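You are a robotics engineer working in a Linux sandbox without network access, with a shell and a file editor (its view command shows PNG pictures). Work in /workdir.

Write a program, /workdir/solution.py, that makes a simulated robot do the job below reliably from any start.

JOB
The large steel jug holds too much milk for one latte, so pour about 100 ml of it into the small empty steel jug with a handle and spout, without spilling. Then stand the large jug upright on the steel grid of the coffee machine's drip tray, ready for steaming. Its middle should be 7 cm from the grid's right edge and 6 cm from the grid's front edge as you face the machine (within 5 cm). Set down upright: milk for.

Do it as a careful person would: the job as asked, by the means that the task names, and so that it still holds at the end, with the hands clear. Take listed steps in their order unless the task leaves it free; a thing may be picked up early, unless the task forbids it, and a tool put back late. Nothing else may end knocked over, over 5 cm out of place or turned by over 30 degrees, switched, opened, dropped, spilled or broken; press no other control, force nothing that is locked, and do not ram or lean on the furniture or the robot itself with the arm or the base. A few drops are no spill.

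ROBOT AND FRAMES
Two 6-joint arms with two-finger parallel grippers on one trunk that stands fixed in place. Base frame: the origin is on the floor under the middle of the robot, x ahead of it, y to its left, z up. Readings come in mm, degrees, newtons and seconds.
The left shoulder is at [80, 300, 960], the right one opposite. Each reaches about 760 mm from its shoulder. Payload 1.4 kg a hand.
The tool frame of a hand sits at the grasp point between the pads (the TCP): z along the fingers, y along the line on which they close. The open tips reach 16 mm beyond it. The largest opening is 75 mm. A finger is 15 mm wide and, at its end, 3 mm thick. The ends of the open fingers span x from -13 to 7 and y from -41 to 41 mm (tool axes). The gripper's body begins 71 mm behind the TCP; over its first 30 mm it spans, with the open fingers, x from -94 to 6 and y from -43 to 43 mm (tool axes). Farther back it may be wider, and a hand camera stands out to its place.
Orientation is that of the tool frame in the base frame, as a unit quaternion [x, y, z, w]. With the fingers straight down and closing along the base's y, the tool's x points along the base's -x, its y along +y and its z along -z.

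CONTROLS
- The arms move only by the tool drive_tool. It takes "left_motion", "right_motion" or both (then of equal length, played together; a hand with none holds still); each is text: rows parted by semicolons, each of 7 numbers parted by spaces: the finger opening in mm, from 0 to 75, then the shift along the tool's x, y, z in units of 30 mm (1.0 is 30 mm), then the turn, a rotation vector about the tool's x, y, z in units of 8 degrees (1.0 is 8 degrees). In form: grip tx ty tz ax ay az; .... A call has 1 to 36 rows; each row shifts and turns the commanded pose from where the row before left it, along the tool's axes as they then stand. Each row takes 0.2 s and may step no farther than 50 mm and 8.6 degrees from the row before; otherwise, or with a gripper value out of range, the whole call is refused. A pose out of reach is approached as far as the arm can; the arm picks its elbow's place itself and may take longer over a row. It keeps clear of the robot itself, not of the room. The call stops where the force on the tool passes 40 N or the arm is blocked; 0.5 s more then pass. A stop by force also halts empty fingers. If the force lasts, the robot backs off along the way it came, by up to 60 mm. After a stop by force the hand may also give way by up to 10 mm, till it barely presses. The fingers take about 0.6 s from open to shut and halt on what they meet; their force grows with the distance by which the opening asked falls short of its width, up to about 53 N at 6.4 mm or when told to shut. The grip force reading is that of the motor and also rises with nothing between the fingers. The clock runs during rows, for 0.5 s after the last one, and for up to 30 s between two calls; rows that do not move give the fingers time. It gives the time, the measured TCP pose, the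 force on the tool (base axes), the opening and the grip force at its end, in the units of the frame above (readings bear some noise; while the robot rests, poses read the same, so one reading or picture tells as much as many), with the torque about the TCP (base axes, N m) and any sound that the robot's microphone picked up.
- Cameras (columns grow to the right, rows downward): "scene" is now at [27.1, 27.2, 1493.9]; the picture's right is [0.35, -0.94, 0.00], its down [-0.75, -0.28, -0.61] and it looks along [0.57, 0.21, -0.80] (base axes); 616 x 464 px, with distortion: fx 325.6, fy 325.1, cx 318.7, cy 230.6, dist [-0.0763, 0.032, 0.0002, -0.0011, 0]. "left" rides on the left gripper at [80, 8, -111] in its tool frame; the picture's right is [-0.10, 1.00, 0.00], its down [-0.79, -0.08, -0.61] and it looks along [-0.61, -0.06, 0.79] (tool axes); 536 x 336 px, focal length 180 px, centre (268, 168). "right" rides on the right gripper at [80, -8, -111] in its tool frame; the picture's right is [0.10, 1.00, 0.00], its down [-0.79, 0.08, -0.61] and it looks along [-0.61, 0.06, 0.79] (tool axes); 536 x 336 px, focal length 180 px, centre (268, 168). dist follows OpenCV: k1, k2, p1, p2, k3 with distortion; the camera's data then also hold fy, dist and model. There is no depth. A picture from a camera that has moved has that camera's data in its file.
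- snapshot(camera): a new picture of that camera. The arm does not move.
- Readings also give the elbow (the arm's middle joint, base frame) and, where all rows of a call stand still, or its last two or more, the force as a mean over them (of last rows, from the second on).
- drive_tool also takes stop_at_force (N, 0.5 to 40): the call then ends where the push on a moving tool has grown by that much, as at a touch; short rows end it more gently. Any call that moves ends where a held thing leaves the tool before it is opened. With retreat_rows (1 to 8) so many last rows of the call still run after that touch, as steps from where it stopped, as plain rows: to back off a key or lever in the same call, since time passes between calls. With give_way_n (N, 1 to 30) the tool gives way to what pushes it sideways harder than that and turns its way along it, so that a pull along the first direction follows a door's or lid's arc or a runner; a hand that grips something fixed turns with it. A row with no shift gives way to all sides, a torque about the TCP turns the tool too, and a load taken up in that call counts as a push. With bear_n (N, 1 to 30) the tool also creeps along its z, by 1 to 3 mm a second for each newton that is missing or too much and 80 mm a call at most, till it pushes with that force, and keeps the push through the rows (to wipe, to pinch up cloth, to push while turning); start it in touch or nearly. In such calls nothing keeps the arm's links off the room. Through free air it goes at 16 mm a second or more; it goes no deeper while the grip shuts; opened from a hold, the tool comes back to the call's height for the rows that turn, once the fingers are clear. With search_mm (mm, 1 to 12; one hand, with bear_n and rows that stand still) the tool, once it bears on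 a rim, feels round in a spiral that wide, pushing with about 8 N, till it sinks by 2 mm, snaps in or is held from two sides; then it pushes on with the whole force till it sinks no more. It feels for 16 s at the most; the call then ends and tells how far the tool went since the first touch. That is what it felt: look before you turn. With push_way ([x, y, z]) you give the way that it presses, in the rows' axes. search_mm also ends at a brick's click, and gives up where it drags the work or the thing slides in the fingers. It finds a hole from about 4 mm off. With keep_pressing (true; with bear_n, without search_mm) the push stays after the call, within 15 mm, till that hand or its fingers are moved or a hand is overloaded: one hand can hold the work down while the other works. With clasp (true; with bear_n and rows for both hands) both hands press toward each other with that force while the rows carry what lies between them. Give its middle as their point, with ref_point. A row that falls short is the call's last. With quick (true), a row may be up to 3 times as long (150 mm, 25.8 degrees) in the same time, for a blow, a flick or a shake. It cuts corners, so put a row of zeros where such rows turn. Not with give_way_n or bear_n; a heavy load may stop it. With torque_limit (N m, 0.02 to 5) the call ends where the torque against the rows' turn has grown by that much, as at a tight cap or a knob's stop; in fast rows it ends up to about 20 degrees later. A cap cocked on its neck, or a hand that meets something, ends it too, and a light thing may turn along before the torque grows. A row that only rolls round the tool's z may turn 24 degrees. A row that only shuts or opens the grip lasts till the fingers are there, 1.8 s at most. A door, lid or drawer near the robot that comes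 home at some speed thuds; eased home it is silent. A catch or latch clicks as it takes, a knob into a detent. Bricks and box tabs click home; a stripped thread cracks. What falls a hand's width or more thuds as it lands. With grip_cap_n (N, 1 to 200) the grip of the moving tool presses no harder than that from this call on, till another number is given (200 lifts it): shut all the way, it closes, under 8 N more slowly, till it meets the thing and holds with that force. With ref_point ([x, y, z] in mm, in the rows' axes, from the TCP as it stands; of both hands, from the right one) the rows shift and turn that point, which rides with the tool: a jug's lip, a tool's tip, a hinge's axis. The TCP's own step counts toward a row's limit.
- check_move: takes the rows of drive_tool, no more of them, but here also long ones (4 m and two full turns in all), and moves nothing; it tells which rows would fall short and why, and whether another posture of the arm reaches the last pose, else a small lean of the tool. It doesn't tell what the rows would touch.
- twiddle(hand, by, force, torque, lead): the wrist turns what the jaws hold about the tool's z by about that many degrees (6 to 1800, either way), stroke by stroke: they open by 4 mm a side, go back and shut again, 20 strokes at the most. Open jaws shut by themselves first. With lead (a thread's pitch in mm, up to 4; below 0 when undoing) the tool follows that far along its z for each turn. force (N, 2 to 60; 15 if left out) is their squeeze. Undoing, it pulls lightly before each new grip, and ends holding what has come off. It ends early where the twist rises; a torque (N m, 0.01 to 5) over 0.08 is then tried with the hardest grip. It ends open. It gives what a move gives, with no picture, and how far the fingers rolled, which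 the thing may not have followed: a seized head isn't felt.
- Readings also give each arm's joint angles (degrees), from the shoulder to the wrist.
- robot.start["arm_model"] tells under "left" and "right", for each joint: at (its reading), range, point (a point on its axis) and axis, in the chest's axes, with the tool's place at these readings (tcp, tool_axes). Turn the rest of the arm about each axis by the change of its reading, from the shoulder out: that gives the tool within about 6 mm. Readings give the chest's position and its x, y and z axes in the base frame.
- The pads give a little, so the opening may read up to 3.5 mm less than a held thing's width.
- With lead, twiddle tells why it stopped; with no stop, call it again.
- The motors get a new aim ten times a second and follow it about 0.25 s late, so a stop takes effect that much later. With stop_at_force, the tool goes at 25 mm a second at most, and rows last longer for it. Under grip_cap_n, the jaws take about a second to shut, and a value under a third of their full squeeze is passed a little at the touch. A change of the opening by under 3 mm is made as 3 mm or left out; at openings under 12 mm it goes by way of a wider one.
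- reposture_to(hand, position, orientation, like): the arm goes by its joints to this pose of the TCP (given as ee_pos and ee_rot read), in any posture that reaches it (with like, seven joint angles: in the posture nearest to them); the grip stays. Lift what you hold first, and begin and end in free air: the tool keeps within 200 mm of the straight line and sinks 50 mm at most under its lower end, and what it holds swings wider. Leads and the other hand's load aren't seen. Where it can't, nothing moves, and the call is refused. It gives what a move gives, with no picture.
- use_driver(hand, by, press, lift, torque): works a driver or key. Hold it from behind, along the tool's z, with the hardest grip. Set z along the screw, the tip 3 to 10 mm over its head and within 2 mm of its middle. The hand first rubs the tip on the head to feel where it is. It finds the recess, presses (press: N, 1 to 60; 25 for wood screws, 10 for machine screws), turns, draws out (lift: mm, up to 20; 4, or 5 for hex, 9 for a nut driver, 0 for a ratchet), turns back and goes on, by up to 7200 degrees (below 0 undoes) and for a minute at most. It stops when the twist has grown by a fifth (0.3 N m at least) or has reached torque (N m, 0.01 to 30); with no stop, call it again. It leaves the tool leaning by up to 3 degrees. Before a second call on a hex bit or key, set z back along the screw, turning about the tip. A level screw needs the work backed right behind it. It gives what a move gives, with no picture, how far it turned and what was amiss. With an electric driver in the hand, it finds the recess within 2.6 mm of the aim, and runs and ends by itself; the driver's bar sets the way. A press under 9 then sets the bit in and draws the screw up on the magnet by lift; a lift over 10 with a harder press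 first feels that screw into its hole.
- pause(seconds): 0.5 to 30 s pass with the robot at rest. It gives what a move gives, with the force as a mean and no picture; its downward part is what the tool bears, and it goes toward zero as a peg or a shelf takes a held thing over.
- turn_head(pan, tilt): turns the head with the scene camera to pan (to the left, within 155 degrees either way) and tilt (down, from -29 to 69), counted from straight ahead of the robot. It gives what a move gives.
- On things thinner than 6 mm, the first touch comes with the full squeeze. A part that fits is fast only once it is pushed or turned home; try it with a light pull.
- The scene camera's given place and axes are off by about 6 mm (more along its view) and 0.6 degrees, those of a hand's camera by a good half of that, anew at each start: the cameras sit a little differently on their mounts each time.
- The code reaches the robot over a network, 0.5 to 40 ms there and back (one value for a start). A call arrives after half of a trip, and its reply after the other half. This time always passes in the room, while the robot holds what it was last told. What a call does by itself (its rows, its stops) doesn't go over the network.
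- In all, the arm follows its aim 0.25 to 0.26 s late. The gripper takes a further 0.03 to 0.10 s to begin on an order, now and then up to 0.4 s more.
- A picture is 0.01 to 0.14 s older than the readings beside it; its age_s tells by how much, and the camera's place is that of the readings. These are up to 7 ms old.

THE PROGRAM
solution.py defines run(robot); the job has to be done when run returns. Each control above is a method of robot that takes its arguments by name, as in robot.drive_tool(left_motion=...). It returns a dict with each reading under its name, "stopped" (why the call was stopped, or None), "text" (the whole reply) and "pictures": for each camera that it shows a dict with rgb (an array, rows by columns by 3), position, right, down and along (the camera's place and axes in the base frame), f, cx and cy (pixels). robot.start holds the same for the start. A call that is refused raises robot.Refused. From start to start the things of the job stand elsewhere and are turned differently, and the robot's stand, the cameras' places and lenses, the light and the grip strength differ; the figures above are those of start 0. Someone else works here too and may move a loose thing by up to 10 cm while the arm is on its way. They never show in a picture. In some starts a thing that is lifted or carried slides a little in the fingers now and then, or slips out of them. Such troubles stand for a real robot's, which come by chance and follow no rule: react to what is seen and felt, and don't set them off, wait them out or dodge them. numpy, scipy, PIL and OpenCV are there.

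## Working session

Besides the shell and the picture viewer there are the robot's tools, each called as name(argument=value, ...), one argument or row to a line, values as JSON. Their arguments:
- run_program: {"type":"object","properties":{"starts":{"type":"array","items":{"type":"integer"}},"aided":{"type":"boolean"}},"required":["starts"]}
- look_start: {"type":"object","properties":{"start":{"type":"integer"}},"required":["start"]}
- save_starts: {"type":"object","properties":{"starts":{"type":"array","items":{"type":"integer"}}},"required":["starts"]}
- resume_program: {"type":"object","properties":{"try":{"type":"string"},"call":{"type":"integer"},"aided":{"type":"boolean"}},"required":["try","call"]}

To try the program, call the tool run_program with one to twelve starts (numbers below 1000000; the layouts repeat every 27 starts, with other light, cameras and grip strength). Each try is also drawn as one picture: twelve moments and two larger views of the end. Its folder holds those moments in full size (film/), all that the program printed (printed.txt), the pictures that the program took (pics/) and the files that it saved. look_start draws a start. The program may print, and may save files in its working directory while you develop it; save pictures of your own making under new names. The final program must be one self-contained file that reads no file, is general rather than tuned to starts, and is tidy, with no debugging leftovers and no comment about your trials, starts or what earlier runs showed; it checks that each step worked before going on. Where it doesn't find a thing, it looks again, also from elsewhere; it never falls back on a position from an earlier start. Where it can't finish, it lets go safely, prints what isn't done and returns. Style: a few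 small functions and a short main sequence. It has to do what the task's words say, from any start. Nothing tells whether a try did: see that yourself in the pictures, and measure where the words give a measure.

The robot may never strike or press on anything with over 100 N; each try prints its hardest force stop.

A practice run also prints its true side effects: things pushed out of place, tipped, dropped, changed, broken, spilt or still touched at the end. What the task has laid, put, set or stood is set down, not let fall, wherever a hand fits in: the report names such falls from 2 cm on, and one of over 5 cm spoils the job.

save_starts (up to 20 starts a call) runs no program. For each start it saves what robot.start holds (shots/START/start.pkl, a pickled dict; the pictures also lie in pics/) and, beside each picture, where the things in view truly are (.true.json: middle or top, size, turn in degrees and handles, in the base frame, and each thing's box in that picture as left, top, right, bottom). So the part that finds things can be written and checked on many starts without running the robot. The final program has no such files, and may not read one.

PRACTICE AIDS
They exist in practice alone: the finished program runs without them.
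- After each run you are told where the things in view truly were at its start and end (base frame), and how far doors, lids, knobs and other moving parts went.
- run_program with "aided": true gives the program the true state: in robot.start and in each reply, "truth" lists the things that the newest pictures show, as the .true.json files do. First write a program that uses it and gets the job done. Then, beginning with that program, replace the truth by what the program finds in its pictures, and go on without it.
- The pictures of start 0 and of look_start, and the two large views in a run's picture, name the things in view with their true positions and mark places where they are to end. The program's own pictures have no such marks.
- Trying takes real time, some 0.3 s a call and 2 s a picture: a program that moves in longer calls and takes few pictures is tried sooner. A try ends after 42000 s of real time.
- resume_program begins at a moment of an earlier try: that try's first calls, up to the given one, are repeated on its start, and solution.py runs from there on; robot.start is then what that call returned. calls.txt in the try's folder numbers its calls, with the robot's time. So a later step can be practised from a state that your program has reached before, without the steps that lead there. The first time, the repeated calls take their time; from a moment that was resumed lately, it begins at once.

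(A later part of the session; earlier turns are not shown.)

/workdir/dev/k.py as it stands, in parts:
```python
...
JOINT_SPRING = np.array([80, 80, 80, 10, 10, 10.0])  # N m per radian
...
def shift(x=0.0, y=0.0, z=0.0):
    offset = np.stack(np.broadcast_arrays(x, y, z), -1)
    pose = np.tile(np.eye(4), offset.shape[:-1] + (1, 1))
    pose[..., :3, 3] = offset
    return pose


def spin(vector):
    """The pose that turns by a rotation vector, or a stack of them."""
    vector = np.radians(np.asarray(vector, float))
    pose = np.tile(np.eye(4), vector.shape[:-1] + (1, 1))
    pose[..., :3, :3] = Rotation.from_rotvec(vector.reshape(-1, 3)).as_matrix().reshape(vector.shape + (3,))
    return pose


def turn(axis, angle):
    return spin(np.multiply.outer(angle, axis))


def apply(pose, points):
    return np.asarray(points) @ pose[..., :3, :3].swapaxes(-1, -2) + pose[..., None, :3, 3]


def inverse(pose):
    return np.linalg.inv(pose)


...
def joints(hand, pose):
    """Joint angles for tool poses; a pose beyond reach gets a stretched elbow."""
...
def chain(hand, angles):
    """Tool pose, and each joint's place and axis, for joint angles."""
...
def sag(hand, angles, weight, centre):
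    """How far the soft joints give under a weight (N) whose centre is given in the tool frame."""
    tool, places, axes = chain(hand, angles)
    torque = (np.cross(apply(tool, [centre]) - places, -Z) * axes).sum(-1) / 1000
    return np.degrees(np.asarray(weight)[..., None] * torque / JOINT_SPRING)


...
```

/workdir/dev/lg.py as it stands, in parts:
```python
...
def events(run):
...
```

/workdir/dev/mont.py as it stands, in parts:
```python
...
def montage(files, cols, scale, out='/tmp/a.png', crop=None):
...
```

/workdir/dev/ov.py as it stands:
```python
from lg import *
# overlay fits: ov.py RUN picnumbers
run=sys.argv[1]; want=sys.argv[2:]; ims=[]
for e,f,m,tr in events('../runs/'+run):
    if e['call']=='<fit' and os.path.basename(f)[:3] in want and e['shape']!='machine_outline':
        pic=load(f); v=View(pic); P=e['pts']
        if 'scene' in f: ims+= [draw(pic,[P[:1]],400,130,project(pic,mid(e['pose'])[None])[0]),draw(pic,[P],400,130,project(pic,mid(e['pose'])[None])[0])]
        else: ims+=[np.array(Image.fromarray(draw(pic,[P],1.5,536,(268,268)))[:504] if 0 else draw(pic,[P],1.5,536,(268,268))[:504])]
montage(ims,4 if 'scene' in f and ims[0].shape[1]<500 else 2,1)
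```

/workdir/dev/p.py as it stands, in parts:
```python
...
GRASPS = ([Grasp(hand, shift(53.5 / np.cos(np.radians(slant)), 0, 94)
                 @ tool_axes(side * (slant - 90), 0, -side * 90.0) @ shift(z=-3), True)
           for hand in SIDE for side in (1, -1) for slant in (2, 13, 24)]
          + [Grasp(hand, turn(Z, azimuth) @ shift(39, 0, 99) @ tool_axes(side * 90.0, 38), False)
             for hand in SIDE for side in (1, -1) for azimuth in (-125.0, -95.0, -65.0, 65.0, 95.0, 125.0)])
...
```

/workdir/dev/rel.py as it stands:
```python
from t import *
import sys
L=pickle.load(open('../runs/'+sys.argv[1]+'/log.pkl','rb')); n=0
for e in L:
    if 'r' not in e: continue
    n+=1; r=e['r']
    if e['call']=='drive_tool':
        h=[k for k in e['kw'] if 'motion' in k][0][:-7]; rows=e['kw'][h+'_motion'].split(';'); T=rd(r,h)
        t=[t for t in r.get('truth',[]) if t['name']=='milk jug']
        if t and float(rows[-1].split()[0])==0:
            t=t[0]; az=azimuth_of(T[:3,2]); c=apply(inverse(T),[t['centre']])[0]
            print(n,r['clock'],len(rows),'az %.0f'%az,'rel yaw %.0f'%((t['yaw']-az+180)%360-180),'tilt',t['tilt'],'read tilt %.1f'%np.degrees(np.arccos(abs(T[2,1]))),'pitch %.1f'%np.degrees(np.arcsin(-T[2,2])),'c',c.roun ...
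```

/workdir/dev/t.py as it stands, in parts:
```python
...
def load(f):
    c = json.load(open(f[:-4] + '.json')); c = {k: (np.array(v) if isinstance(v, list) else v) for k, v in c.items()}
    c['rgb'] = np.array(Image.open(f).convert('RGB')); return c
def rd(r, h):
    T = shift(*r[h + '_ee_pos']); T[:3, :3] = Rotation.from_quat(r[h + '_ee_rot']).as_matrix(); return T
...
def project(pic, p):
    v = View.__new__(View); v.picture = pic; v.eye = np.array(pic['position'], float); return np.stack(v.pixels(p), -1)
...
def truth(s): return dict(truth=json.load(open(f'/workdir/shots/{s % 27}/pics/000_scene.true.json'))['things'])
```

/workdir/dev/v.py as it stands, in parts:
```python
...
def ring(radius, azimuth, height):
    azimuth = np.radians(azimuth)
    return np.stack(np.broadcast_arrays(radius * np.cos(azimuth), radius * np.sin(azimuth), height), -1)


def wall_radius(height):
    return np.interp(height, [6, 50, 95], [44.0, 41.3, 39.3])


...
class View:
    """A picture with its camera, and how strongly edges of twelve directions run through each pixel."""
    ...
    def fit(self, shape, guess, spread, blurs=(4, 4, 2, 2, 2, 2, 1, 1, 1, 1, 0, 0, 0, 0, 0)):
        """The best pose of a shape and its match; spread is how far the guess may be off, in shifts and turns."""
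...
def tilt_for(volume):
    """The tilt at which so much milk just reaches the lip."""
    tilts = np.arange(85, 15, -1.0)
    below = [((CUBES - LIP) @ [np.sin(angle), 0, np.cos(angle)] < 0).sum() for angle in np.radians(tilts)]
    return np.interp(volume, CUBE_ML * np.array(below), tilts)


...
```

```bash
cd /workdir/dev; python lg.py 013_start22 013_start3 013_start1 | cut -c1-190 | head -130
```

```text
== 013_start22
006_s survey ['[484. 314. 945.] 12 0.0 m 0.41', '[578.  -2. 955.] 66 0.0 m 0.42'] true [571.0, 6.0, 955.0] 68.0 0
plan 2.5 0 False
010_l jug_ m 0.41 d [  4.  11. -12.] [ 4.  0. -0.] [581.  10. 943.] 66 4.4 
013_l jug_ m 0.31 d [ 1.  0. -1.] [0. 1. 1.] [582.  10. 942.] 67 4.7 
shut 31.4 2.8 true [573.0, 7.0, 955.0] 65.0 0
028_s bare m 0.51 d [-9.  7. -9.] [  1.  -1. -13.] [ 267.   14. 1140.] 11 1.6 true [264.0, 20.0, 1141.0] 11.0 4
028_s MILK 257 0.130
032_s smal m 0.39 d [2. 0. 0.] [0. 0. 2.] [487. 315. 945.] 13 0.0 
032_s bare m 0.40 d [17. 10.  1.] [ 2.  0. -1.] [ 485.  388. 1078.] 94 1.4 true [477.0, 391.0, 1077.0] 99.0 2
034_s smal m 0.39 d [ 3. -0.  0.] [0. 0. 2.] [487. 314. 945.] 14 0.0 
034_s bare m 0.49 d [-7.  2.  0.] [0. 0. 4.] [ 456.  399. 1053.] 100 40.5 true [452.0, 405.0, 1052.0] 102.0 39
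tip [ 40.9  56.8 202. ] reached 56.7
043_s bare m 0.53 d [-11. -12.  -5.] [-1.  0. -6.] [ 259.   -0. 1145.] 17 1.4 true [257.0, 7.0, 1145.0] 18.0 3
043_s MILK 229 0.133
045_s smal m 0.33 d [4. 0. 0.] [ 0.  0. -2.] [488. 314. 945.] 9 0.0 
045_s bare m 0.43 d [-5. -4.  0.] [-2.  0. -6.] [ 465.  379. 1071.] 90 1.6 true [461.0, 381.0, 1072.0] 88.0 3
048_s smal m 0.36 d [4. 2. 0.] [0. 0. 1.] [489. 316. 945.] 12 0.0 
048_s bare m 0.50 d [-2.  2.  1.] [ 1. -0. -1.] [ 465.  401. 1051.] 95 43.3 true [461.0, 407.0, 1049.0] 95.0 41
tip [ 43.5  63.1 157. ] reached 62.9
059_s bare m 0.52 d [ -6. -14.  -5.] [-1.  1. -1.] [ 268.   -3. 1146.] 23 0.8 true [264.0, 5.0, 1148.0] 22.0 1
059_s MILK 165 0.150
>stand_on_grid
063_s bare m 0.36 d [0. 5. 0.] [-0.  0. -0.] [ 635.  137. 1092.] 121 0.6 true [629.0, 136.0, 1090.0] 122.0 5
065_s bare m 0.32 d [ 8. -4.  0.] [-1.  3.  1.] [ 672.  129. 1064.] 122 2.0 true [658.0, 132.0, 1062.0] 121.0 3
>set_down
open 133.9 41.6 true [783.0, 135.0, 1016.0] 120.0 0
078_s jug_ m 0.37 d [19. -2.  0.] [ 0.  0. -6.] [ 803.  131. 1016.] 115 0.0 
== 013_start3
006_s survey ['[426. 139. 945.] -48 0.0 m 0.46', '[589. -39. 955.] 129 0.0 m 0.40'] true [576.0, -39.0, 955.0] 131.0 0
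plan 6.1 7 [ 485. -158.  955.] 60 0.0
010_r jug_ m 0.45 d [-10.   2.   9.] [0. 1. 1.] [579. -37. 964.] 130 1.0 
012_r jug_ m 0.37 d [-3. -3.  1.] [-2. -0. -0.] [576. -40. 965.] 130 2.2 
shut 29.0 2.7 true [576.0, -39.0, 955.0] 131.0 1
>set_down
open 46.0 41.7 true [478.0, -162.0, 955.0] 61.0 0
034_s survey ['[427. 139. 945.] -47 0.0 m 0.46', '[ 491. -162.  955.] 59 0.0 m 0.43'] true [478.0, -162.0, 955.0] 61.0 0
034_s jug_ m 0.46 d [ 0. -0.  0.] [0. 0. 0.] [427. 139. 945.] -47 0.0 
plan 2.5 0 False
037_l jug_ m 0.38 d [-12.  -8.  24.] [-2.  2.  4.] [ 479. -170.  978.] 64 2.9 
039_l jug_ m 0.29 d [-4.  3.  8.] [2. 3. 1.] [ 474. -168.  986.] 64 4.7 
shut 81.1 2.7 true [479.0, -161.0, 956.0] 59.0 2
050_s bare m 0.51 d [ 8. -3. -4.] [3. 4. 2.] [ 280.    9. 1143.] 27 5.6 true [265.0, 8.0, 1153.0] 27.0 4
050_s MILK 285 0.144
053_s smal m 0.45 d [ 1. -0.  0.] [ 0.  0. -1.] [427. 139. 945.] -48 0.0 
053_s bare m 0.46 d [-1.  3. -0.] [ 0.  0. -5.] [ 456.  208. 1074.] 55 0.1 true [441.0, 207.0, 1080.0] 61.0 2
055_s smal m 0.45 d [-0. -0.  0.] [ 0.  0. -0.] [427. 139. 945.] -48 0.0 
055_s bare m 0.49 d [ 3.  9. -0.] [ 0. -0.  0.] [ 466.  229. 1057.] 61 38.1 true [449.0, 225.0, 1067.0] 66.0 38
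tip [ 38.1  54.3 230.1] reached 54.0
063_s bare m 0.54 d [ -7.  -4. -13.] [-0.  0. -5.] [ 267.    6. 1139.] 19 0.2 true [251.0, 5.0, 1153.0] 22.0 2
063_s MILK 246 0.139
066_s smal m 0.41 d [ 1. -1.  0.] [0. 0. 0.] [428. 138. 945.] -47 0.0 
066_s bare m 0.45 d [-13.  -5.  -0.] [-0.  0. -4.] [ 441.  200. 1077.] 56 0.7 true [427.0, 198.0, 1082.0] 58.0 2
069_s smal m 0.40 d [ 0. -1.  0.] [0. 0. 1.] [427. 138. 945.] -46 0.0 
069_s bare m 0.47 d [-2.  8. -0.] [-1.  0. -1.] [ 464.  229. 1050.] 58 41.9 true [450.0, 227.0, 1059.0] 56.0 43
tip [ 41.9  59.4 185.1] reached 59.4
079_s bare m 0.51 d [ 0. -4. -9.] [ 1. -0. -0.] [ 274.    9. 1146.] 24 0.8 true [260.0, 9.0, 1155.0] 20.0 2
079_s MILK 160 0.169
>stand_on_grid
082_s bare m 0.35 d [ -4. -22.  -1.] [-1. -6. -0.] [ 633.  116. 1088.] 120 6.6 true [614.0, 121.0, 1090.0] 116.0 6
084_s bare m 0.37 d [-12.   3.   0.] [-8.  0.  9.] [ 657.  139. 1063.] 130 7.3 true [649.0, 141.0, 1069.0] 117.0 1
>set_down
open 177.1 41.7 true [780.0, 143.0, 1018.0] 111.0 4
096_s jug_ m 0.36 d [6. 6. 0.] [ 0.  0. -7.] [ 794.  143. 1016.] 114 0.0 
== 013_start1
006_s survey ['[573. -56. 945.] 15 0.0 m 0.42', '[ 415. -185.  955.] 143 0.0 m 0.41'] true [395.0, -182.0, 955.0] 144.0 0
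plan 18.8 29 [ 410. -133.  955.] -168 0.0
009_r jug_ m 0.38 d [-11.   2.   7.] [ 0. -2. -1.] [ 404. -182.  963.] 143 2.3 
011_r jug_ m 0.46 d [ 1. -1. -1.] [-0.  0.  0.] [ 405. -184.  962.] 143 1.9 
shut 28.9 4.8 true [411.0, -177.0, 958.0] 131.0 5
>set_down
open 42.9 41.7 true [403.0, -122.0, 955.0] -180.0 0
035_s survey ['[573. -56. 945.] 15 0.0 m 0.42', '[ 423. -123.  955.] -180 0.0 m 0.41'] true [403.0, -122.0, 955.0] -180.0 0
035_s jug_ m 0.42 d [1. 0. 0.] [0. 0. 0.] [574. -56. 945.] 15 0.0 
plan 10.8 3 [ 410. -303.  955.] 180 0.0
040_l jug_ m 0.44 d [-26.   5. -21.] [-2. -8.  0.] [ 395. -118.  935.] -179 8.4 
042_l jug_ m 0.40 d [11.  1. -7.] [-1.  0.  2.] [ 406. -118.  928.] -177 8.4 
shut 78.8 2.8 true [403.0, -125.0, 956.0] -175.0 2
>set_down
open 93.2 41.7 true [390.0, -310.0, 955.0] -174.0 0
066_s survey ['[573. -57. 945.] 15 0.0 m 0.42', '[ 411. -316.  955.] -170 0.0 m 0.41'] true [390.0, -310.0, 955.0] -174.0 0
066_s jug_ m 0.42 d [-0. -0.  0.] [0. 0. 0.] [574. -56. 945.] 15 0.0 
plan 9.0 5 [ 473. -262.  955.] -132 0.0
069_l jug_ m 0.43 d [-29.  12. -20.] [-6. -7. -2.] [ 380. -303.  936.] -172 9.0 
071_l jug_ m 0.34 d [10.  1. -4.] [2. 1. 3.] [ 391. -303.  931.] -169 6.7 
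shut 126.0 2.8 true [388.0, -313.0, 957.0] -168.0 4
>set_down
open 140.6 41.7 true [450.0, -259.0, 955.0] -130.0 0
090_s survey ['[573. -57. 945.] 15 0.0 m 0.42', '[ 472. -262.  955.] -130 0.0 m 0.43'] true [450.0, -259.0, 955.0] -130.0 0
090_s jug_ m 0.42 d [-0. -0.  0.] [0. 0. 0.] [573. -56. 945.] 15 0.0 
plan 5.1 9 False
094_r jug_ m 0.44 d [-17. -13.  -5.] [-1.  1. -3.] [ 455. -274.  950.] -133 1.3 
096_r jug_ m 0.39 d [ 0. -4.  9.] [-1.  3. -0.] [ 456. -277.  958.] -134 4.0 
shut 176.4 2.8 true [454.0, -267.0, 956.0] -117.0 2
107_s bare m 0.49 d [-21. -13.  -1.] [-1. -2.  9.] [ 253.   -9. 1149.] -15 2.5 true [240.0, -11.0, 1142.0] -12.0 2
107_s MILK 226 0.086
110_s smal m 0.43 d [-0.  0.  0.] [0. 0. 0.] [573. -56. 945.] 15 0.0 
110_s bare m 0.39 d [20. -1. -0.] [-1. -0. -1.] [ 607. -125. 1070.] -73 1.7 true [585.0, -124.0, 1067.0] -68.0 3
113_s smal m 0.41 d [-0.  0.  0.] [ 0.  0. -0.] [573. -57. 945.] 15 0.0 
113_s bare m 0.45 d [-5. -4. -0.] [-0.  0. -1.] [ 587. -146. 1050.] -73 43.4 true [572.0, -146.0, 1045.0] -67.0 40
tip [ 43.7  59.6 171.2] reached 59.2
120_s bare m 0.49 d [-14.   7.  -3.] [0. 2. 5.] [ 259.   12. 1143.] -18 1.9 true [246.0, 7.0, 1142.0] -19.0 2
120_s MILK 192 0.109
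123_s smal m 0.38 d [ 2. -0.  0.] [0. 0. 0.] [575. -57. 945.] 15 0.0 
123_s bare m 0.38 d [ 5.  1. -1.] [-1.  0. 12.] [ 592. -120. 1070.] -60 0.9 true [569.0, -119.0, 1069.0] -67.0 3
125_s smal m 0.40 d [ 2. -1.  0.] [0. 0. 4.] [575. -57. 945.] 19 0.0 
125_s bare m 0.44 d [ 2. -4.  0.] [-0. -0. -1.] [ 594. -142. 1050.] -72 46.4 true [573.0, -143.0, 1046.0] -81.0 44
tip [ 46.7  65.6 126.2] reached 65.2
134_s bare m 0.51 d [-27.  18.  -3.] [ 1.  1. -5.] [ 246.   19. 1147.] -29 1.7 true [235.0, 14.0, 1145.0] -30.0 3
134_s MILK 143 0.128
137_s smal m 0.35 d [0. 2. 0.] [ 0.  0. -0.] [574. -55. 945.] 15 0.0 
137_s bare m 0.36 d [-0.  2. -0.] [-1. -0. -0.] [ 586. -121. 1074.] -72 0.4 true [564.0, -119.0, 1072.0] -78.0 4
139_s smal m 0.39 d [ 0. -0.  0.] [0. 0. 4.] [574. -56. 945.] 19 0.0 
139_s bare m 0.45 d [ 0. -1.  0.] [ 1.  0. -1.] [ 592. -139. 1048.] -74 50.8 true [572.0, -143.0, 1045.0] -82.0 48
tip [ 51.3  67.  126.2] reached 66.7
146_s bare m 0.49 d [-26.  15.  -3.] [-0.  2. -5.] [ 248.   17. 1145.] -29 2.6 true [237.0, 13.0, 1144.0] -28.0 2
146_s MILK 130 0.141
>stand_on_grid
158_s survey ['[574. -57. 945.] 25 0.0 m 0.40'] true [294.0, -565.0, 1117.0] -127.0 5
158_s jug_ m 0.40 d [ 1. -1.  0.] [0. 0. 7.] [574. -57. 945.] 21 0.0 
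>stand_on_grid
170_s survey ['[570. -49. 945.] 27 0.0 m 0.38'] true [293.0, -565.0, 1116.0] -127.0 5
170_s jug_ m 0.38 d [-3.  6.  0.] [0. 0. 3.] [571. -50. 945.] 24 0.0 
>stand_on_grid
STOP 351.4 None [('right hand out of reach, approached as far as the arm can', 'row 36 (row 36: joint 4 at its end (1 is at the shoulder); short by 13.0 mm and 2.0 degrees)')] [602.4, -413.0
182_s survey ['[567. -54. 945.] 26 0.0 m 0.39'] true [294.0, -575.0, 1120.0] -127.0 7
182_s jug_ m 0.39 d [-3. -4.  0.] [0. 0. 2.] [568. -54. 945.] 26 0.0 
>stand_on_grid
194_s survey ['[564. -54. 945.] 26 0.0 m 0.38'] true [294.0, -574.0, 1123.0] -127.0 7
194_s jug_ m 0.39 d [-3. -0.  0.] [ 0.  0. -0.] [565. -54. 945.] 26 0.0 
```

View /workdir/runs/013_start1/film.png

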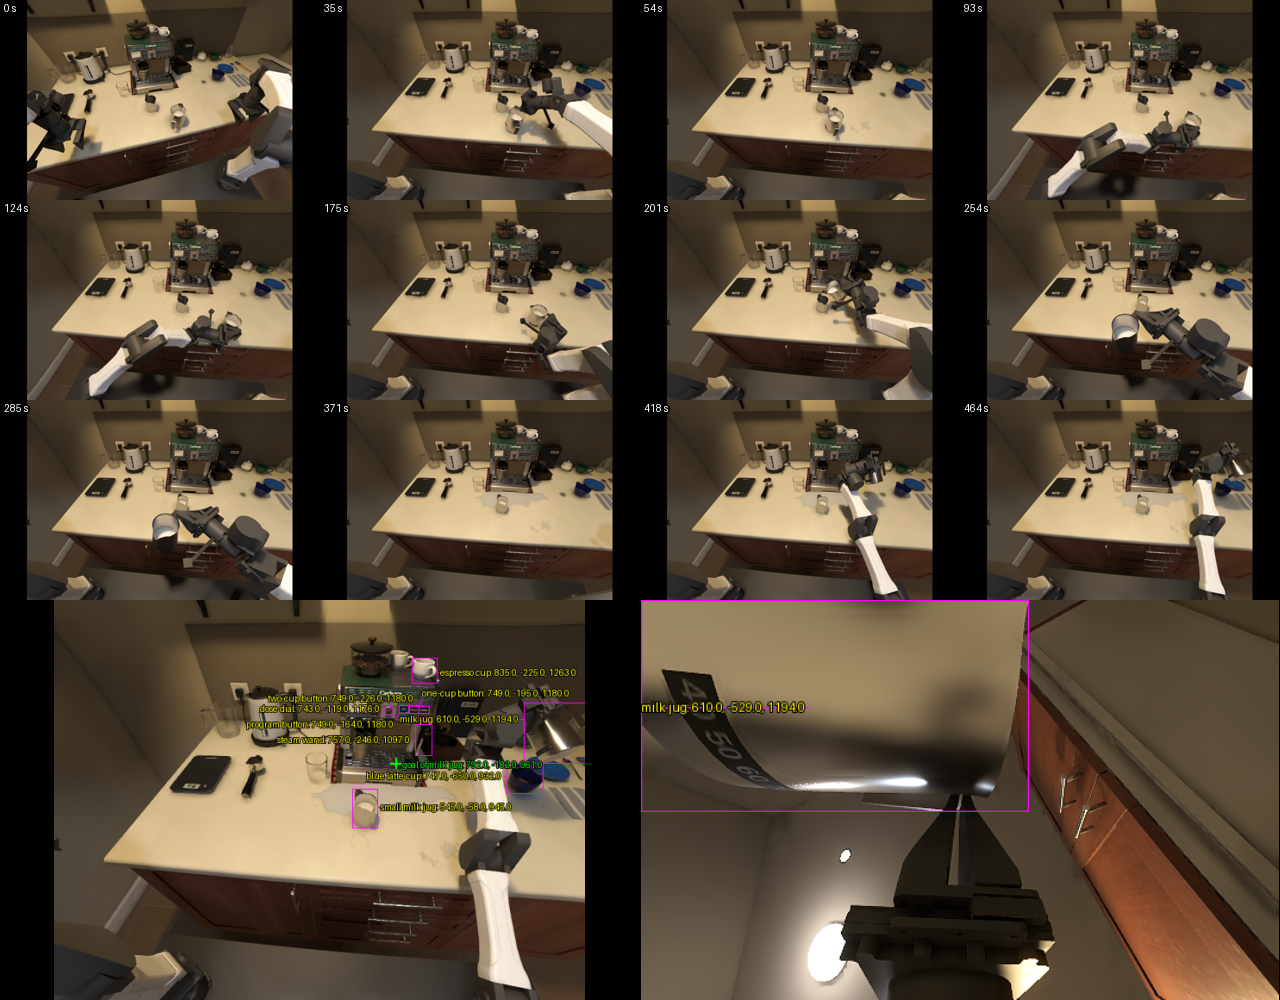

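```bash
cd /workdir/dev; python rel.py 013_start1 | awk '$2>172 && $2<345' | cut -c1-170 | awk 'NR%3==0 || $2>283'
```

```text
81 182.1 11 az -45 rel yaw -72 tilt 1 read tilt 3.5 pitch 2.5 c [ 47. -46.  -9.] 2.8 55.4 [19.4, -22.6, 0.0, 145.2, -26.7, 154.4, 97.7]
86 195.0 2 az 4 rel yaw -72 tilt 3 read tilt 6.0 pitch 1.9 c [ 50. -49. -10.] 2.8 56.6 [10.3, 12.7, 0.0, 115.2, -36.0, 96.7, 96.0]
91 203.4 7 az 8 rel yaw -74 tilt 41 read tilt 37.2 pitch -9.1 c [ 48. -44.  -9.] 2.8 56.3 [13.2, 14.1, 0.0, 123.8, -57.0, 94.8, 53.0]
94 219.8 15 az 53 rel yaw -72 tilt 2 read tilt 6.1 pitch 0.2 c [ 55. -52.  -7.] 2.8 56.0 [33.9, -31.3, 0.0, 135.4, -14.0, 70.8, 96.0]
100 231.5 23 az 2 rel yaw -83 tilt 44 read tilt 40.6 pitch -17.8 c [ 45. -45.  -8.] 2.8 55.6 [17.8, 14.3, 0.0, 127.8, -70.5, 105.4, 47.9]
104 242.4 36 az 8 rel yaw -94 tilt 62 read tilt 59.3 pitch -21.7 c [ 44. -46.  -8.] 2.8 55.8 [21.0, 16.6, 0.0, 128.7, -77.5, 102.1, 28.4]
107 252.9 16 az 42 rel yaw -72 tilt 3 read tilt 6.8 pitch -0.3 c [ 55. -52.  -8.] 2.8 56.4 [45.7, -38.4, 0.0, 138.4, -10.3, 93.7, 96.7]
113 265.0 24 az 3 rel yaw -85 tilt 48 read tilt 45.0 pitch -19.1 c [ 44. -45.  -7.] 2.8 55.8 [18.4, 14.8, 0.0, 128.4, -73.0, 104.3, 43.3]
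117 280.1 25 az -4 rel yaw -72 tilt 4 read tilt 6.9 pitch -0.4 c [ 48. -47. -10.] 2.8 56.1 [15.6, 7.9, 0.0, 123.9, -42.2, 110.0, 96.6]
118 283.7 15 az 44 rel yaw -72 tilt 2 read tilt 6.7 pitch -0.1 c [ 56. -52.  -8.] 2.8 55.6 [43.4, -37.4, 0.0, 138.0, -10.7, 89.7, 96.7]
121 293.3 36 az -56 rel yaw -88 tilt 42 read tilt 40.5 pitch -23.9 c [ 40. -47.  -8.] 2.8 56.0 [31.4, 45.7, 0.0, 45.0, -86.0, 156.0, -28.6]
122 296.9 15 az -63 rel yaw -13 tilt 86 read tilt 85.5 pitch -1.1 c [ 46. -55.  -2.] 2.5 55.5 [26.7, 75.5, 0.0, 22.9, -85.9, 178.8, -73.0]
123 298.2 4 az -63 rel yaw -13 tilt 86 read tilt 85.4 pitch -1.2 c [ 46. -55.  -2.] 2.5 56.0 [26.6, 75.5, 0.0, 22.8, -85.9, 178.8, -73.0]
124 299.1 2 az -63 rel yaw -20 tilt 84 read tilt 83.2 pitch -1.2 c [ 47. -55.  -1.] 2.5 55.7 [27.0, 76.1, 0.0, 20.0, -86.1, 178.9, -73.2]
125 300.1 2 az -63 rel yaw -22 tilt 84 read tilt 82.5 pitch -1.2 c [ 47. -55.  -1.] 2.5 55.4 [26.9, 73.5, 0.0, 21.9, -86.1, 178.8, -73.3]
126 301.0 2 az -63 rel yaw -23 tilt 84 read tilt 82.2 pitch -1.2 c [ 48. -55.  -0.] 2.5 56.2 [27.1, 71.2, 0.0, 24.8, -85.7, 178.8, -71.9]
127 308.8 36 az -60 rel yaw -89 tilt 45 read tilt 44.1 pitch -26.2 c [ 40. -53.  -4.] 2.5 56.0 [-40.8, -0.4, 0.0, 106.5, -43.5, 106.7, 44.6]
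128 312.7 17 az -55 rel yaw -72 tilt 5 read tilt 6.3 pitch -2.1 c [ 41. -47.  -8.] 2.5 56.1 [-69.3, -33.8, 0.0, 145.0, -23.4, 76.1, 96.5]
132 324.0 36 az -77 rel yaw -83 tilt 39 read tilt 37.5 pitch -17.9 c [ 39. -50.  -1.] 2.5 55.9 [11.1, 61.4, 0.0, 29.1, -84.1, 162.1, -26.7]
133 326.4 9 az -64 rel yaw -54 tilt 68 read tilt 64.5 pitch -1.6 c [ 51. -58.   1.] 2.5 56.0 [25.8, 74.9, 0.0, 25.5, -85.7, 178.4, -49.7]
134 327.5 3 az -63 rel yaw -56 tilt 67 read tilt 65.6 pitch -1.5 c [ 43. -54.   0.] 2.5 56.2 [26.2, 75.8, 0.0, 25.7, -85.7, 178.4, -49.7]
135 328.4 2 az -63 rel yaw -58 tilt 64 read tilt 62.3 pitch -1.5 c [ 43. -54.  -0.] 2.5 55.6 [27.0, 75.9, 0.0, 23.1, -86.0, 178.5, -49.3]
136 329.3 2 az -63 rel yaw -58 tilt 65 read tilt 63.2 pitch -1.5 c [ 44. -53.  -3.] 2.5 55.8 [26.6, 77.0, 0.0, 22.1, -86.0, 178.5, -50.2]
137 330.3 2 az -63 rel yaw -58 tilt 65 read tilt 63.4 pitch -1.5 c [ 44. -53.  -3.] 2.5 56.6 [26.6, 76.8, 0.0, 22.3, -85.9, 178.5, -50.2]
138 338.0 36 az -56 rel yaw -76 tilt 21 read tilt 19.3 pitch -13.1 c [ 40. -50.  -6.] 2.5 56.1 [-56.2, -18.0, 0.0, 127.9, -33.1, 90.1, 75.7]
139 340.2 8 az -55 rel yaw -72 tilt 5 read tilt 6.6 pitch -1.9 c [ 41. -47.  -8.] 2.5 55.8 [-69.8, -33.7, 0.0, 145.1, -23.3, 75.3, 96.8]
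```

```bash
cd /workdir/dev; python ov.py 013_start1 009 011 040 042 094 096
```

```text
(no output)
```

View /tmp/a.png

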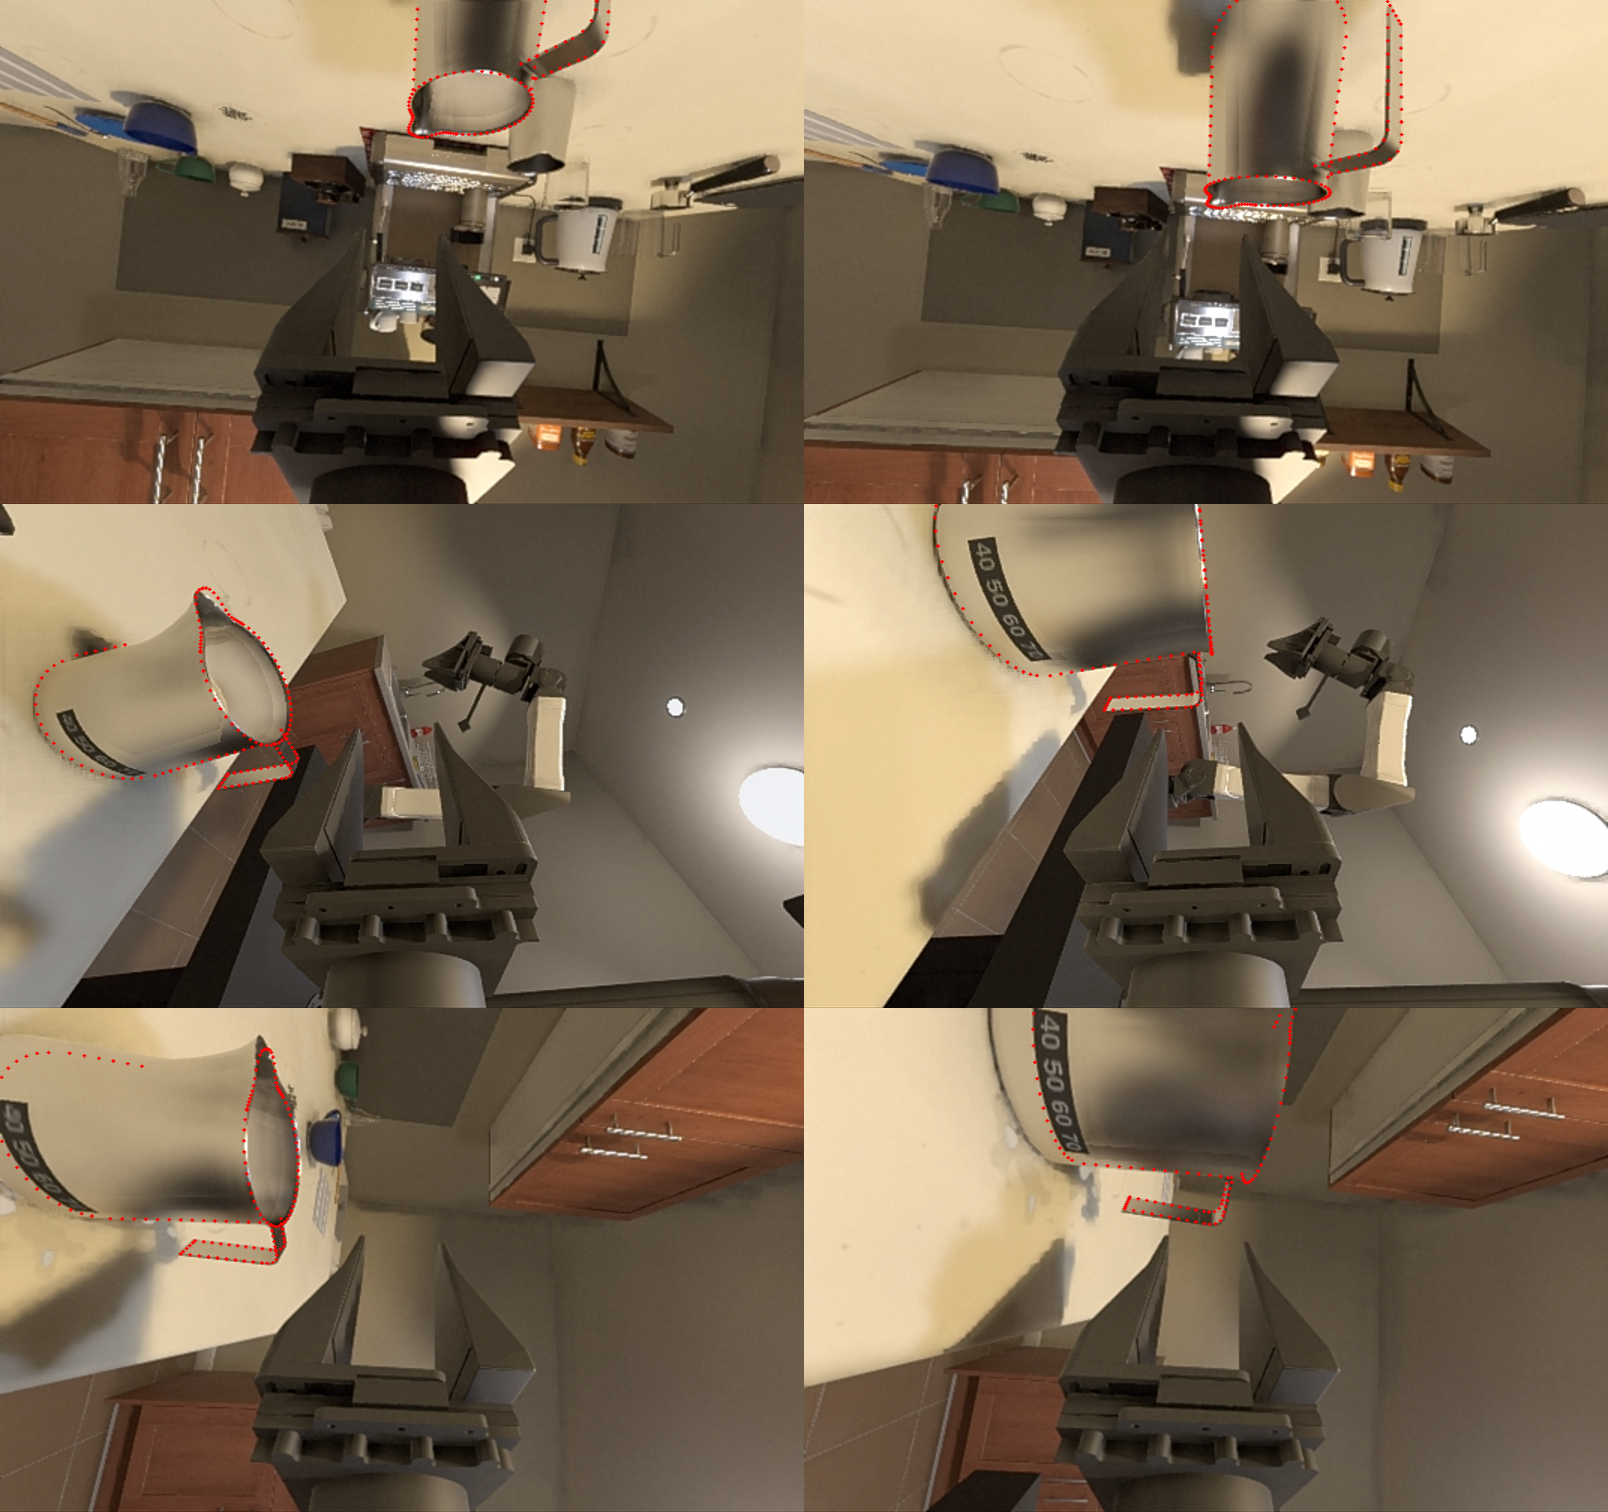

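```bash
cd /workdir/dev; cat > an9.py <<'E'
from lg import *
ims=[]
for e,f,m,tr in events('../runs/013_start1'):
    if e['call']=='<fit' and os.path.basename(f)[:3] in ('040','042','069','071','094'):
        pic=load(f); v=View(pic); J=e['pose']
        if '094' not in f: J,s=v.fit(jug_outline,J,[2,2,2,1,1,2],(1,1,0,0,0,0,0))
        az,z=np.meshgrid(np.arange(-180,0,0.25),np.arange(50,-5,-0.25))
        u,w=project(pic,apply(J,ring(wall_radius(z),az,z).reshape(-1,3))).T
        im=cv2.remap(pic['rgb'],u.reshape(az.shape).astype(np.float32),w.reshape(az.shape).astype(np.float32),cv2.INTER_CUBIC)
        for a in range(-180,0,10): im[:8 if a%30 else 20,int((a+180)*4)]=(255,0,0)
        for h in range(0,50,5): im[int((50-h)*4),:8 if h%10 else 20]=(255,0,0); im[int((50-h)*4),::12]=(255,0,0)
        ims.append(im)
montage(ims,2,1.1)
E
python an9.py
```

```text
(no output)
```

View /tmp/a.png

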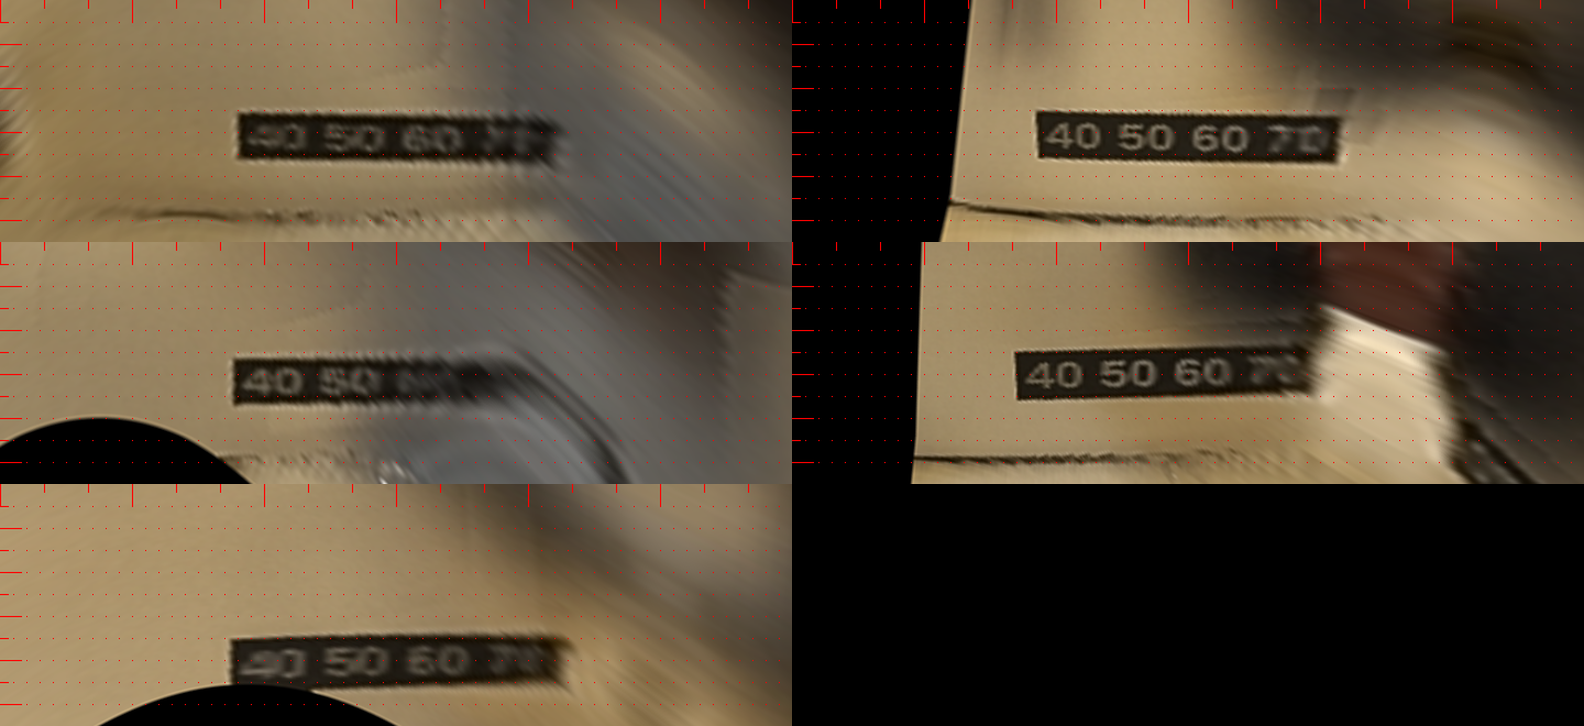

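```bash
cd /workdir/dev; cat > pr.py <<'E'
from lg import *
for run in sys.argv[1:]:
    print(run); rows=[]
    for e,f,m,tr in events('../runs/'+run):
        c=e['call']
        if c=='>tip': rows=[]
        if c=='drive_tool':
            t=[t for t in e['r'].get('truth',[]) if t['name']=='milk jug']; h=[k for k in e['kw'] if 'motion' in k][0][:-7]
            if t: rows.append((t[0]['tilt'],t[0]['yaw'],e['r'][h+'_joint angles'],t[0]['centre']))
        if c=='<tip': print('  tip',np.round(e['args'],1),'reached %.1f'%e['reached'],'true',max(rows))
        if c=='<milk_volume': print('  MILK %.0f'%e['out'][0],'tilt_for %.1f'%tilt_for(e['out'][0]))
print(t)
E
python pr.py 008_start22 008_start3 013_start22 013_start3 013_start1; grep -n snapshot ../runs/013_start3/calls.txt | tr '\n' ' '
```

```text
008_start22
  MILK 282 tilt_for 43.5
  tip [ 39.4  56.7 211.5] reached 56.3 true (55, 91.0, [-20.4, -13.3, 0.0, 140.7, -33.9, 75.8, 34.9], [459.0, 400.0, 1024.0])
  MILK 228 tilt_for 48.5
  tip [ 44.3  60.3 181.5] reached 60.1 true (58, 94.0, [-16.9, -11.6, 0.0, 145.0, -48.0, 83.8, 33.0], [461.0, 401.0, 1034.0])
  MILK 195 tilt_for 51.4
  tip [ 47.1  61.3 181.5] reached 60.9 true (59, 91.0, [-14.8, -7.9, 0.0, 147.0, -58.8, 88.1, 32.5], [461.0, 400.0, 1040.0])
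  MILK 198 tilt_for 51.2
  tip [ 46.9  62.3 181.5] reached 61.8 true (59, 89.0, [-12.1, -1.6, 0.0, 148.0, -71.8, 95.9, 30.4], [462.0, 402.0, 1038.0])
  MILK 175 tilt_for 53.2
008_start3
  MILK 283 tilt_for 43.3
  tip [ 39.3  56.5 212.8] reached 55.8 true (58, 60.0, [-2.8, -21.8, 0.0, 152.1, -53.8, 62.5, 39.4], [453.0, 222.0, 1035.0])
  MILK 179 tilt_for 52.9
013_start22
  MILK 257 tilt_for 45.9
  tip [ 40.9  56.8 202. ] reached 56.7 true (55, 99.0, [-17.7, -11.7, 0.0, 149.2, -57.6, 85.8, 37.2], [462.0, 401.0, 1038.0])
  MILK 229 tilt_for 48.5
  tip [ 43.5  63.1 157. ] reached 62.9 true (60, 97.0, [-13.0, -8.3, 0.0, 152.1, -69.0, 93.4, 30.0], [459.0, 399.0, 1039.0])
  MILK 165 tilt_for 54.1
013_start3
  MILK 285 tilt_for 43.1
  tip [ 38.1  54.3 230.1] reached 54.0 true (54, 59.0, [-1.8, -22.9, 0.0, 147.3, -45.1, 60.5, 41.5], [441.0, 216.0, 1046.0])
  MILK 246 tilt_for 46.9
  tip [ 41.9  59.4 185.1] reached 59.4 true (60, 55.0, [2.6, -21.1, 0.0, 149.2, -51.9, 68.4, 36.1], [447.0, 217.0, 1048.0])
  MILK 160 tilt_for 54.6
013_start1
  MILK 226 tilt_for 48.7
  tip [ 43.7  59.6 171.2] reached 59.2 true (56, -65.0, [16.6, 12.9, 0.0, 122.8, -56.9, 95.5, 37.0], [578.0, -143.0, 1031.0])
  MILK 192 tilt_for 51.7
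  tip [ 46.7  65.6 126.2] reached 65.2 true (62, -86.0, [21.0, 16.6, 0.0, 128.7, -77.5, 102.1, 28.4], [570.0, -138.0, 1040.0])
  MILK 143 tilt_for 56.3
  tip [ 51.3  67.  126.2] reached 66.7 true (64, -85.0, [21.1, 15.7, 0.0, 127.7, -74.9, 101.0, 27.4], [571.0, -136.0, 1046.0])
  MILK 130 tilt_for 57.6
[{'name': 'milk jug', 'centre': [610.0, -529.0, 1194.0], 'size': [133.0, 88.0, 110.0], 'yaw': 179.0, 'tilt': 65, 'foot_top_z': [1104.0, 1283.0], 'handles': [[591.0, -525.0, 1255.0]]}]
5:5 9.4 s snapshot 8:8 20.5 s snapshot 10:10 22.9 s snapshot 26:26 61.3 s snapshot 28:28 72.5 s snapshot 30:30 74.7 s snapshot 38:38 92.2 s snapshot 41:41 96.8 s snapshot 43:43 101.6 s snapshot 49:49 121.6 s snapshot 52:52 126.5 s snapshot 55:55 132.3 s snapshot 63:63 153.9 s snapshot 66:66 161.4 s snapshot 68:68 163.4 s snapshot 78:78 188.0 s snapshot 
```

```bash
cd /workdir/dev; cat > hid.py <<'E'
from lg import *
from scipy.optimize import least_squares
def tpose(t):
    """full true pose of the large jug from a truth entry"""
    c=np.array(t['centre']); h=np.array(t['handles'][0])
    def mk(p): return shift(*c)@turn(Z,p[0])@turn(Y,p[1])@turn(X,p[2])@shift(-10.3,0,-55)
    def res(p):
        J=mk(p); return np.r_[apply(J,[HP])[0]-h,(p[0]-t['yaw']+180)%360-180,np.degrees(np.arccos(J[2,2]))-t['tilt']]
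    return mk(min((least_squares(res,[t['yaw'],-t['tilt'],r]) for r in(-3,3)),key=lambda s:s.cost).x)
def segs(run):
    out=[]; cur=None
    for e,f,m,tr in events('../runs/'+run):
        if e['call']!='drive_tool': continue
        r=e['r']; h=[k for k in e['kw'] if 'motion' in k][0][:-7]; g=float(e['kw'][h+'_motion'].split()[0]); t=[t for t in r.get('truth',[]) if t['name']=='milk jug']
        if g>0:
            if cur and cur[0]==h: cur=None
            continue
        if cur is None: cur=(h,[]); out.append(cur)
        if t and t[0]['foot_top_z'][0]>(965 if t[0]['centre'][0]>720 else 903): cur[1].append((r['clock'],rd(r,h),t[0]))
    return out
if __name__=='__main__':
    for s in (22,3,1,5):
        t=[t for t in truth(s)['truth'] if t['name']=='milk jug'][0]
        print(apply(inverse(shift(*t['centre'])@turn(Z,t['yaw'])@shift(-10.3,0,-55)),t['handles']))
E
python hid.py
```

```text
[[73.6  0.8 66. ]]
[[74.1  0.2 66. ]]
[[73.9 -0.8 66. ]]
[[73.6  0.6 66. ]]
```

```bash
cd /workdir/dev; cat > hid2.py <<'E'
from hid import *
HP=[73.8,0,66]
def model(h,q,p,tau,mode,W):
    d=p[:6].copy()*np.ones_like(q)
    if 'f' in mode: d=d+p[12:18]*tau
    if 'b' in mode: d=d+p[18:24]*np.tanh(tau*20)
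    return chain(h,q+d)[0]
for run in sys.argv[1:]:
  for h,S in segs(run):
    S=[s for s in S if s[0]<290]
    if len(S)<12: continue
    T=np.array([s[1] for s in S]); q=joints(h,T); C=np.array([s[2]['centre'] for s in S]); H=np.array([s[2]['handles'][0] for s in S]); ti=np.array([s[2]['tilt'] for s in S]); 
    G=GRASPS[0 if h=='left' else 9].tool; cen_=apply(inverse(G),[(3,0,40)])[0]
    tau=np.radians(sag(h,q,4.0*np.ones(len(q)),cen_))*JOINT_SPRING
    for mode in ['t','d','df']:
        def res(p):
            if mode=='t': tool=shift(*p[:3]*5)@T
            else: tool=model(h,q,p,tau,mode,4)
            J=tool@shift(*p[6:9])@spin(p[9:12])@inverse(G)
            return np.r_[(apply(J,[[10.3,0,55]])[:,0]-C).ravel(),(apply(J,[HP])[:,0]-H).ravel(),np.degrees(np.arccos(J[:,2,2]))-ti,p[:6]/3,p[6:9]/3,p[9:12]/[1.5,20,1.5],p[12:]/2]
        s=least_squares(res,np.zeros(24)+.01); r=s.fun; n=len(S)
        print(run,h,n,mode,'rms pos %.1f tilt %.1f'%(r[:6*n].std(),r[6*n:7*n].std()),'d',s.x[:6],'hand',s.x[6:12],s.x[12:18] if 'f' in mode else '')
E
python hid2.py 008_start3 013_start3 013_start1 007_start22 013_start22
```

```text
008_start3 left 22 t rms pos 2.5 tilt 2.0 d [ 2.6 -0.7 -2.  -0.  -0.   0. ] hand [ 3.5 11.9  4.9  0.8 10.8  1.6] 
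008_start3 left 22 d rms pos 4.0 tilt 0.6 d [-0.2  2.2 -2.4  3.  -1.2 -3.3] hand [ 4.1  9.5  9.8  0.5  8.9 -1. ] 
008_start3 left 22 df rms pos 3.3 tilt 0.7 d [-0.4  5.8 -8.4  4.5 -2.9 -2.2] hand [ 1.9 10.4  7.2  0.9  7.9 -1.4] [-0.  -1.4  3.1 -3.4  3.2  5.1]
013_start3 left 24 t rms pos 2.9 tilt 1.6 d [ 1.6 -0.9 -2.6 -0.  -0.  -0. ] hand [-7.5  9.  -5.2 -1.5 10.1  1.2] 
013_start3 left 24 d rms pos 3.0 tilt 0.3 d [ 0.5  1.6 -1.3  3.3  1.6 -2.7] hand [-2.5  6.  -2.4  0.8 10.2 -0.4] 
013_start3 left 24 df rms pos 2.9 tilt 0.3 d [ 0.2  3.3 -4.9  2.9 -0.1 -2.6] hand [-4.8  6.8 -3.3  0.6  9.1 -0.6] [ 0.  -0.7  2.  -0.6 -1.2  1.1]
013_start1 right 27 t rms pos 1.2 tilt 0.4 d [-1.5  0.3  0.8  0.  -0.  -0. ] hand [ 8.  -9.8  7.2 -0.3 15.7 -3.4] 
013_start1 right 27 d rms pos 1.4 tilt 0.4 d [-0.3 -0.9  1.8 -2.2 -1.7 -3.5] hand [ 9.4 -4.8  6.8  0.4 15.   0.1] 
013_start1 right 27 df rms pos 1.3 tilt 0.4 d [-0.3 -1.9  1.4 -2.4 -1.4 -3.2] hand [10.2 -5.   7.7  0.4 15.3  0.2] [-0.   0.4  0.4 -0.1  1.2  1.6]
007_start22 left 36 t rms pos 1.8 tilt 0.9 d [-2.9 -1.1  4.2 -0.  -0.  -0. ] hand [-5.3 11.9 -1.3 -3.3  6.8  1.5] 
007_start22 left 36 d rms pos 2.8 tilt 1.1 d [ 0.5  0.4  0.  -5.1 -0.9 -1.8] hand [ -8.7   4.7 -14.8  -7.    6.4  -0.8] 
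007_start22 left 36 df rms pos 2.7 tilt 1.0 d [ 0.4  0.5 -1.8 -5.4 -0.8 -1.3] hand [ -7.4   3.  -14.9  -6.8   6.7  -0.7] [  0.   -0.1   1.    0.6 -10.    1.4]
013_start22 left 26 t rms pos 2.4 tilt 1.2 d [-3.3 -1.   3.1  0.   0.   0. ] hand [ 1.   7.9  6.8  2.1 13.9  0.4] 
013_start22 left 26 d rms pos 4.8 tilt 0.8 d [ 1.5 -3.   3.2 -5.3  3.5 -2. ] hand [ 5.5  7.7  3.9 -0.9 17.  -1.1] 
013_start22 left 26 df rms pos 3.1 tilt 0.6 d [ 2.3 -9.7  7.9 -6.9  6.2 -2.8] hand [ 7.3  8.1 11.1 -1.1 18.5 -1. ] [ 0.   2.6 -1.8  2.6  3.3 -4.1]
```

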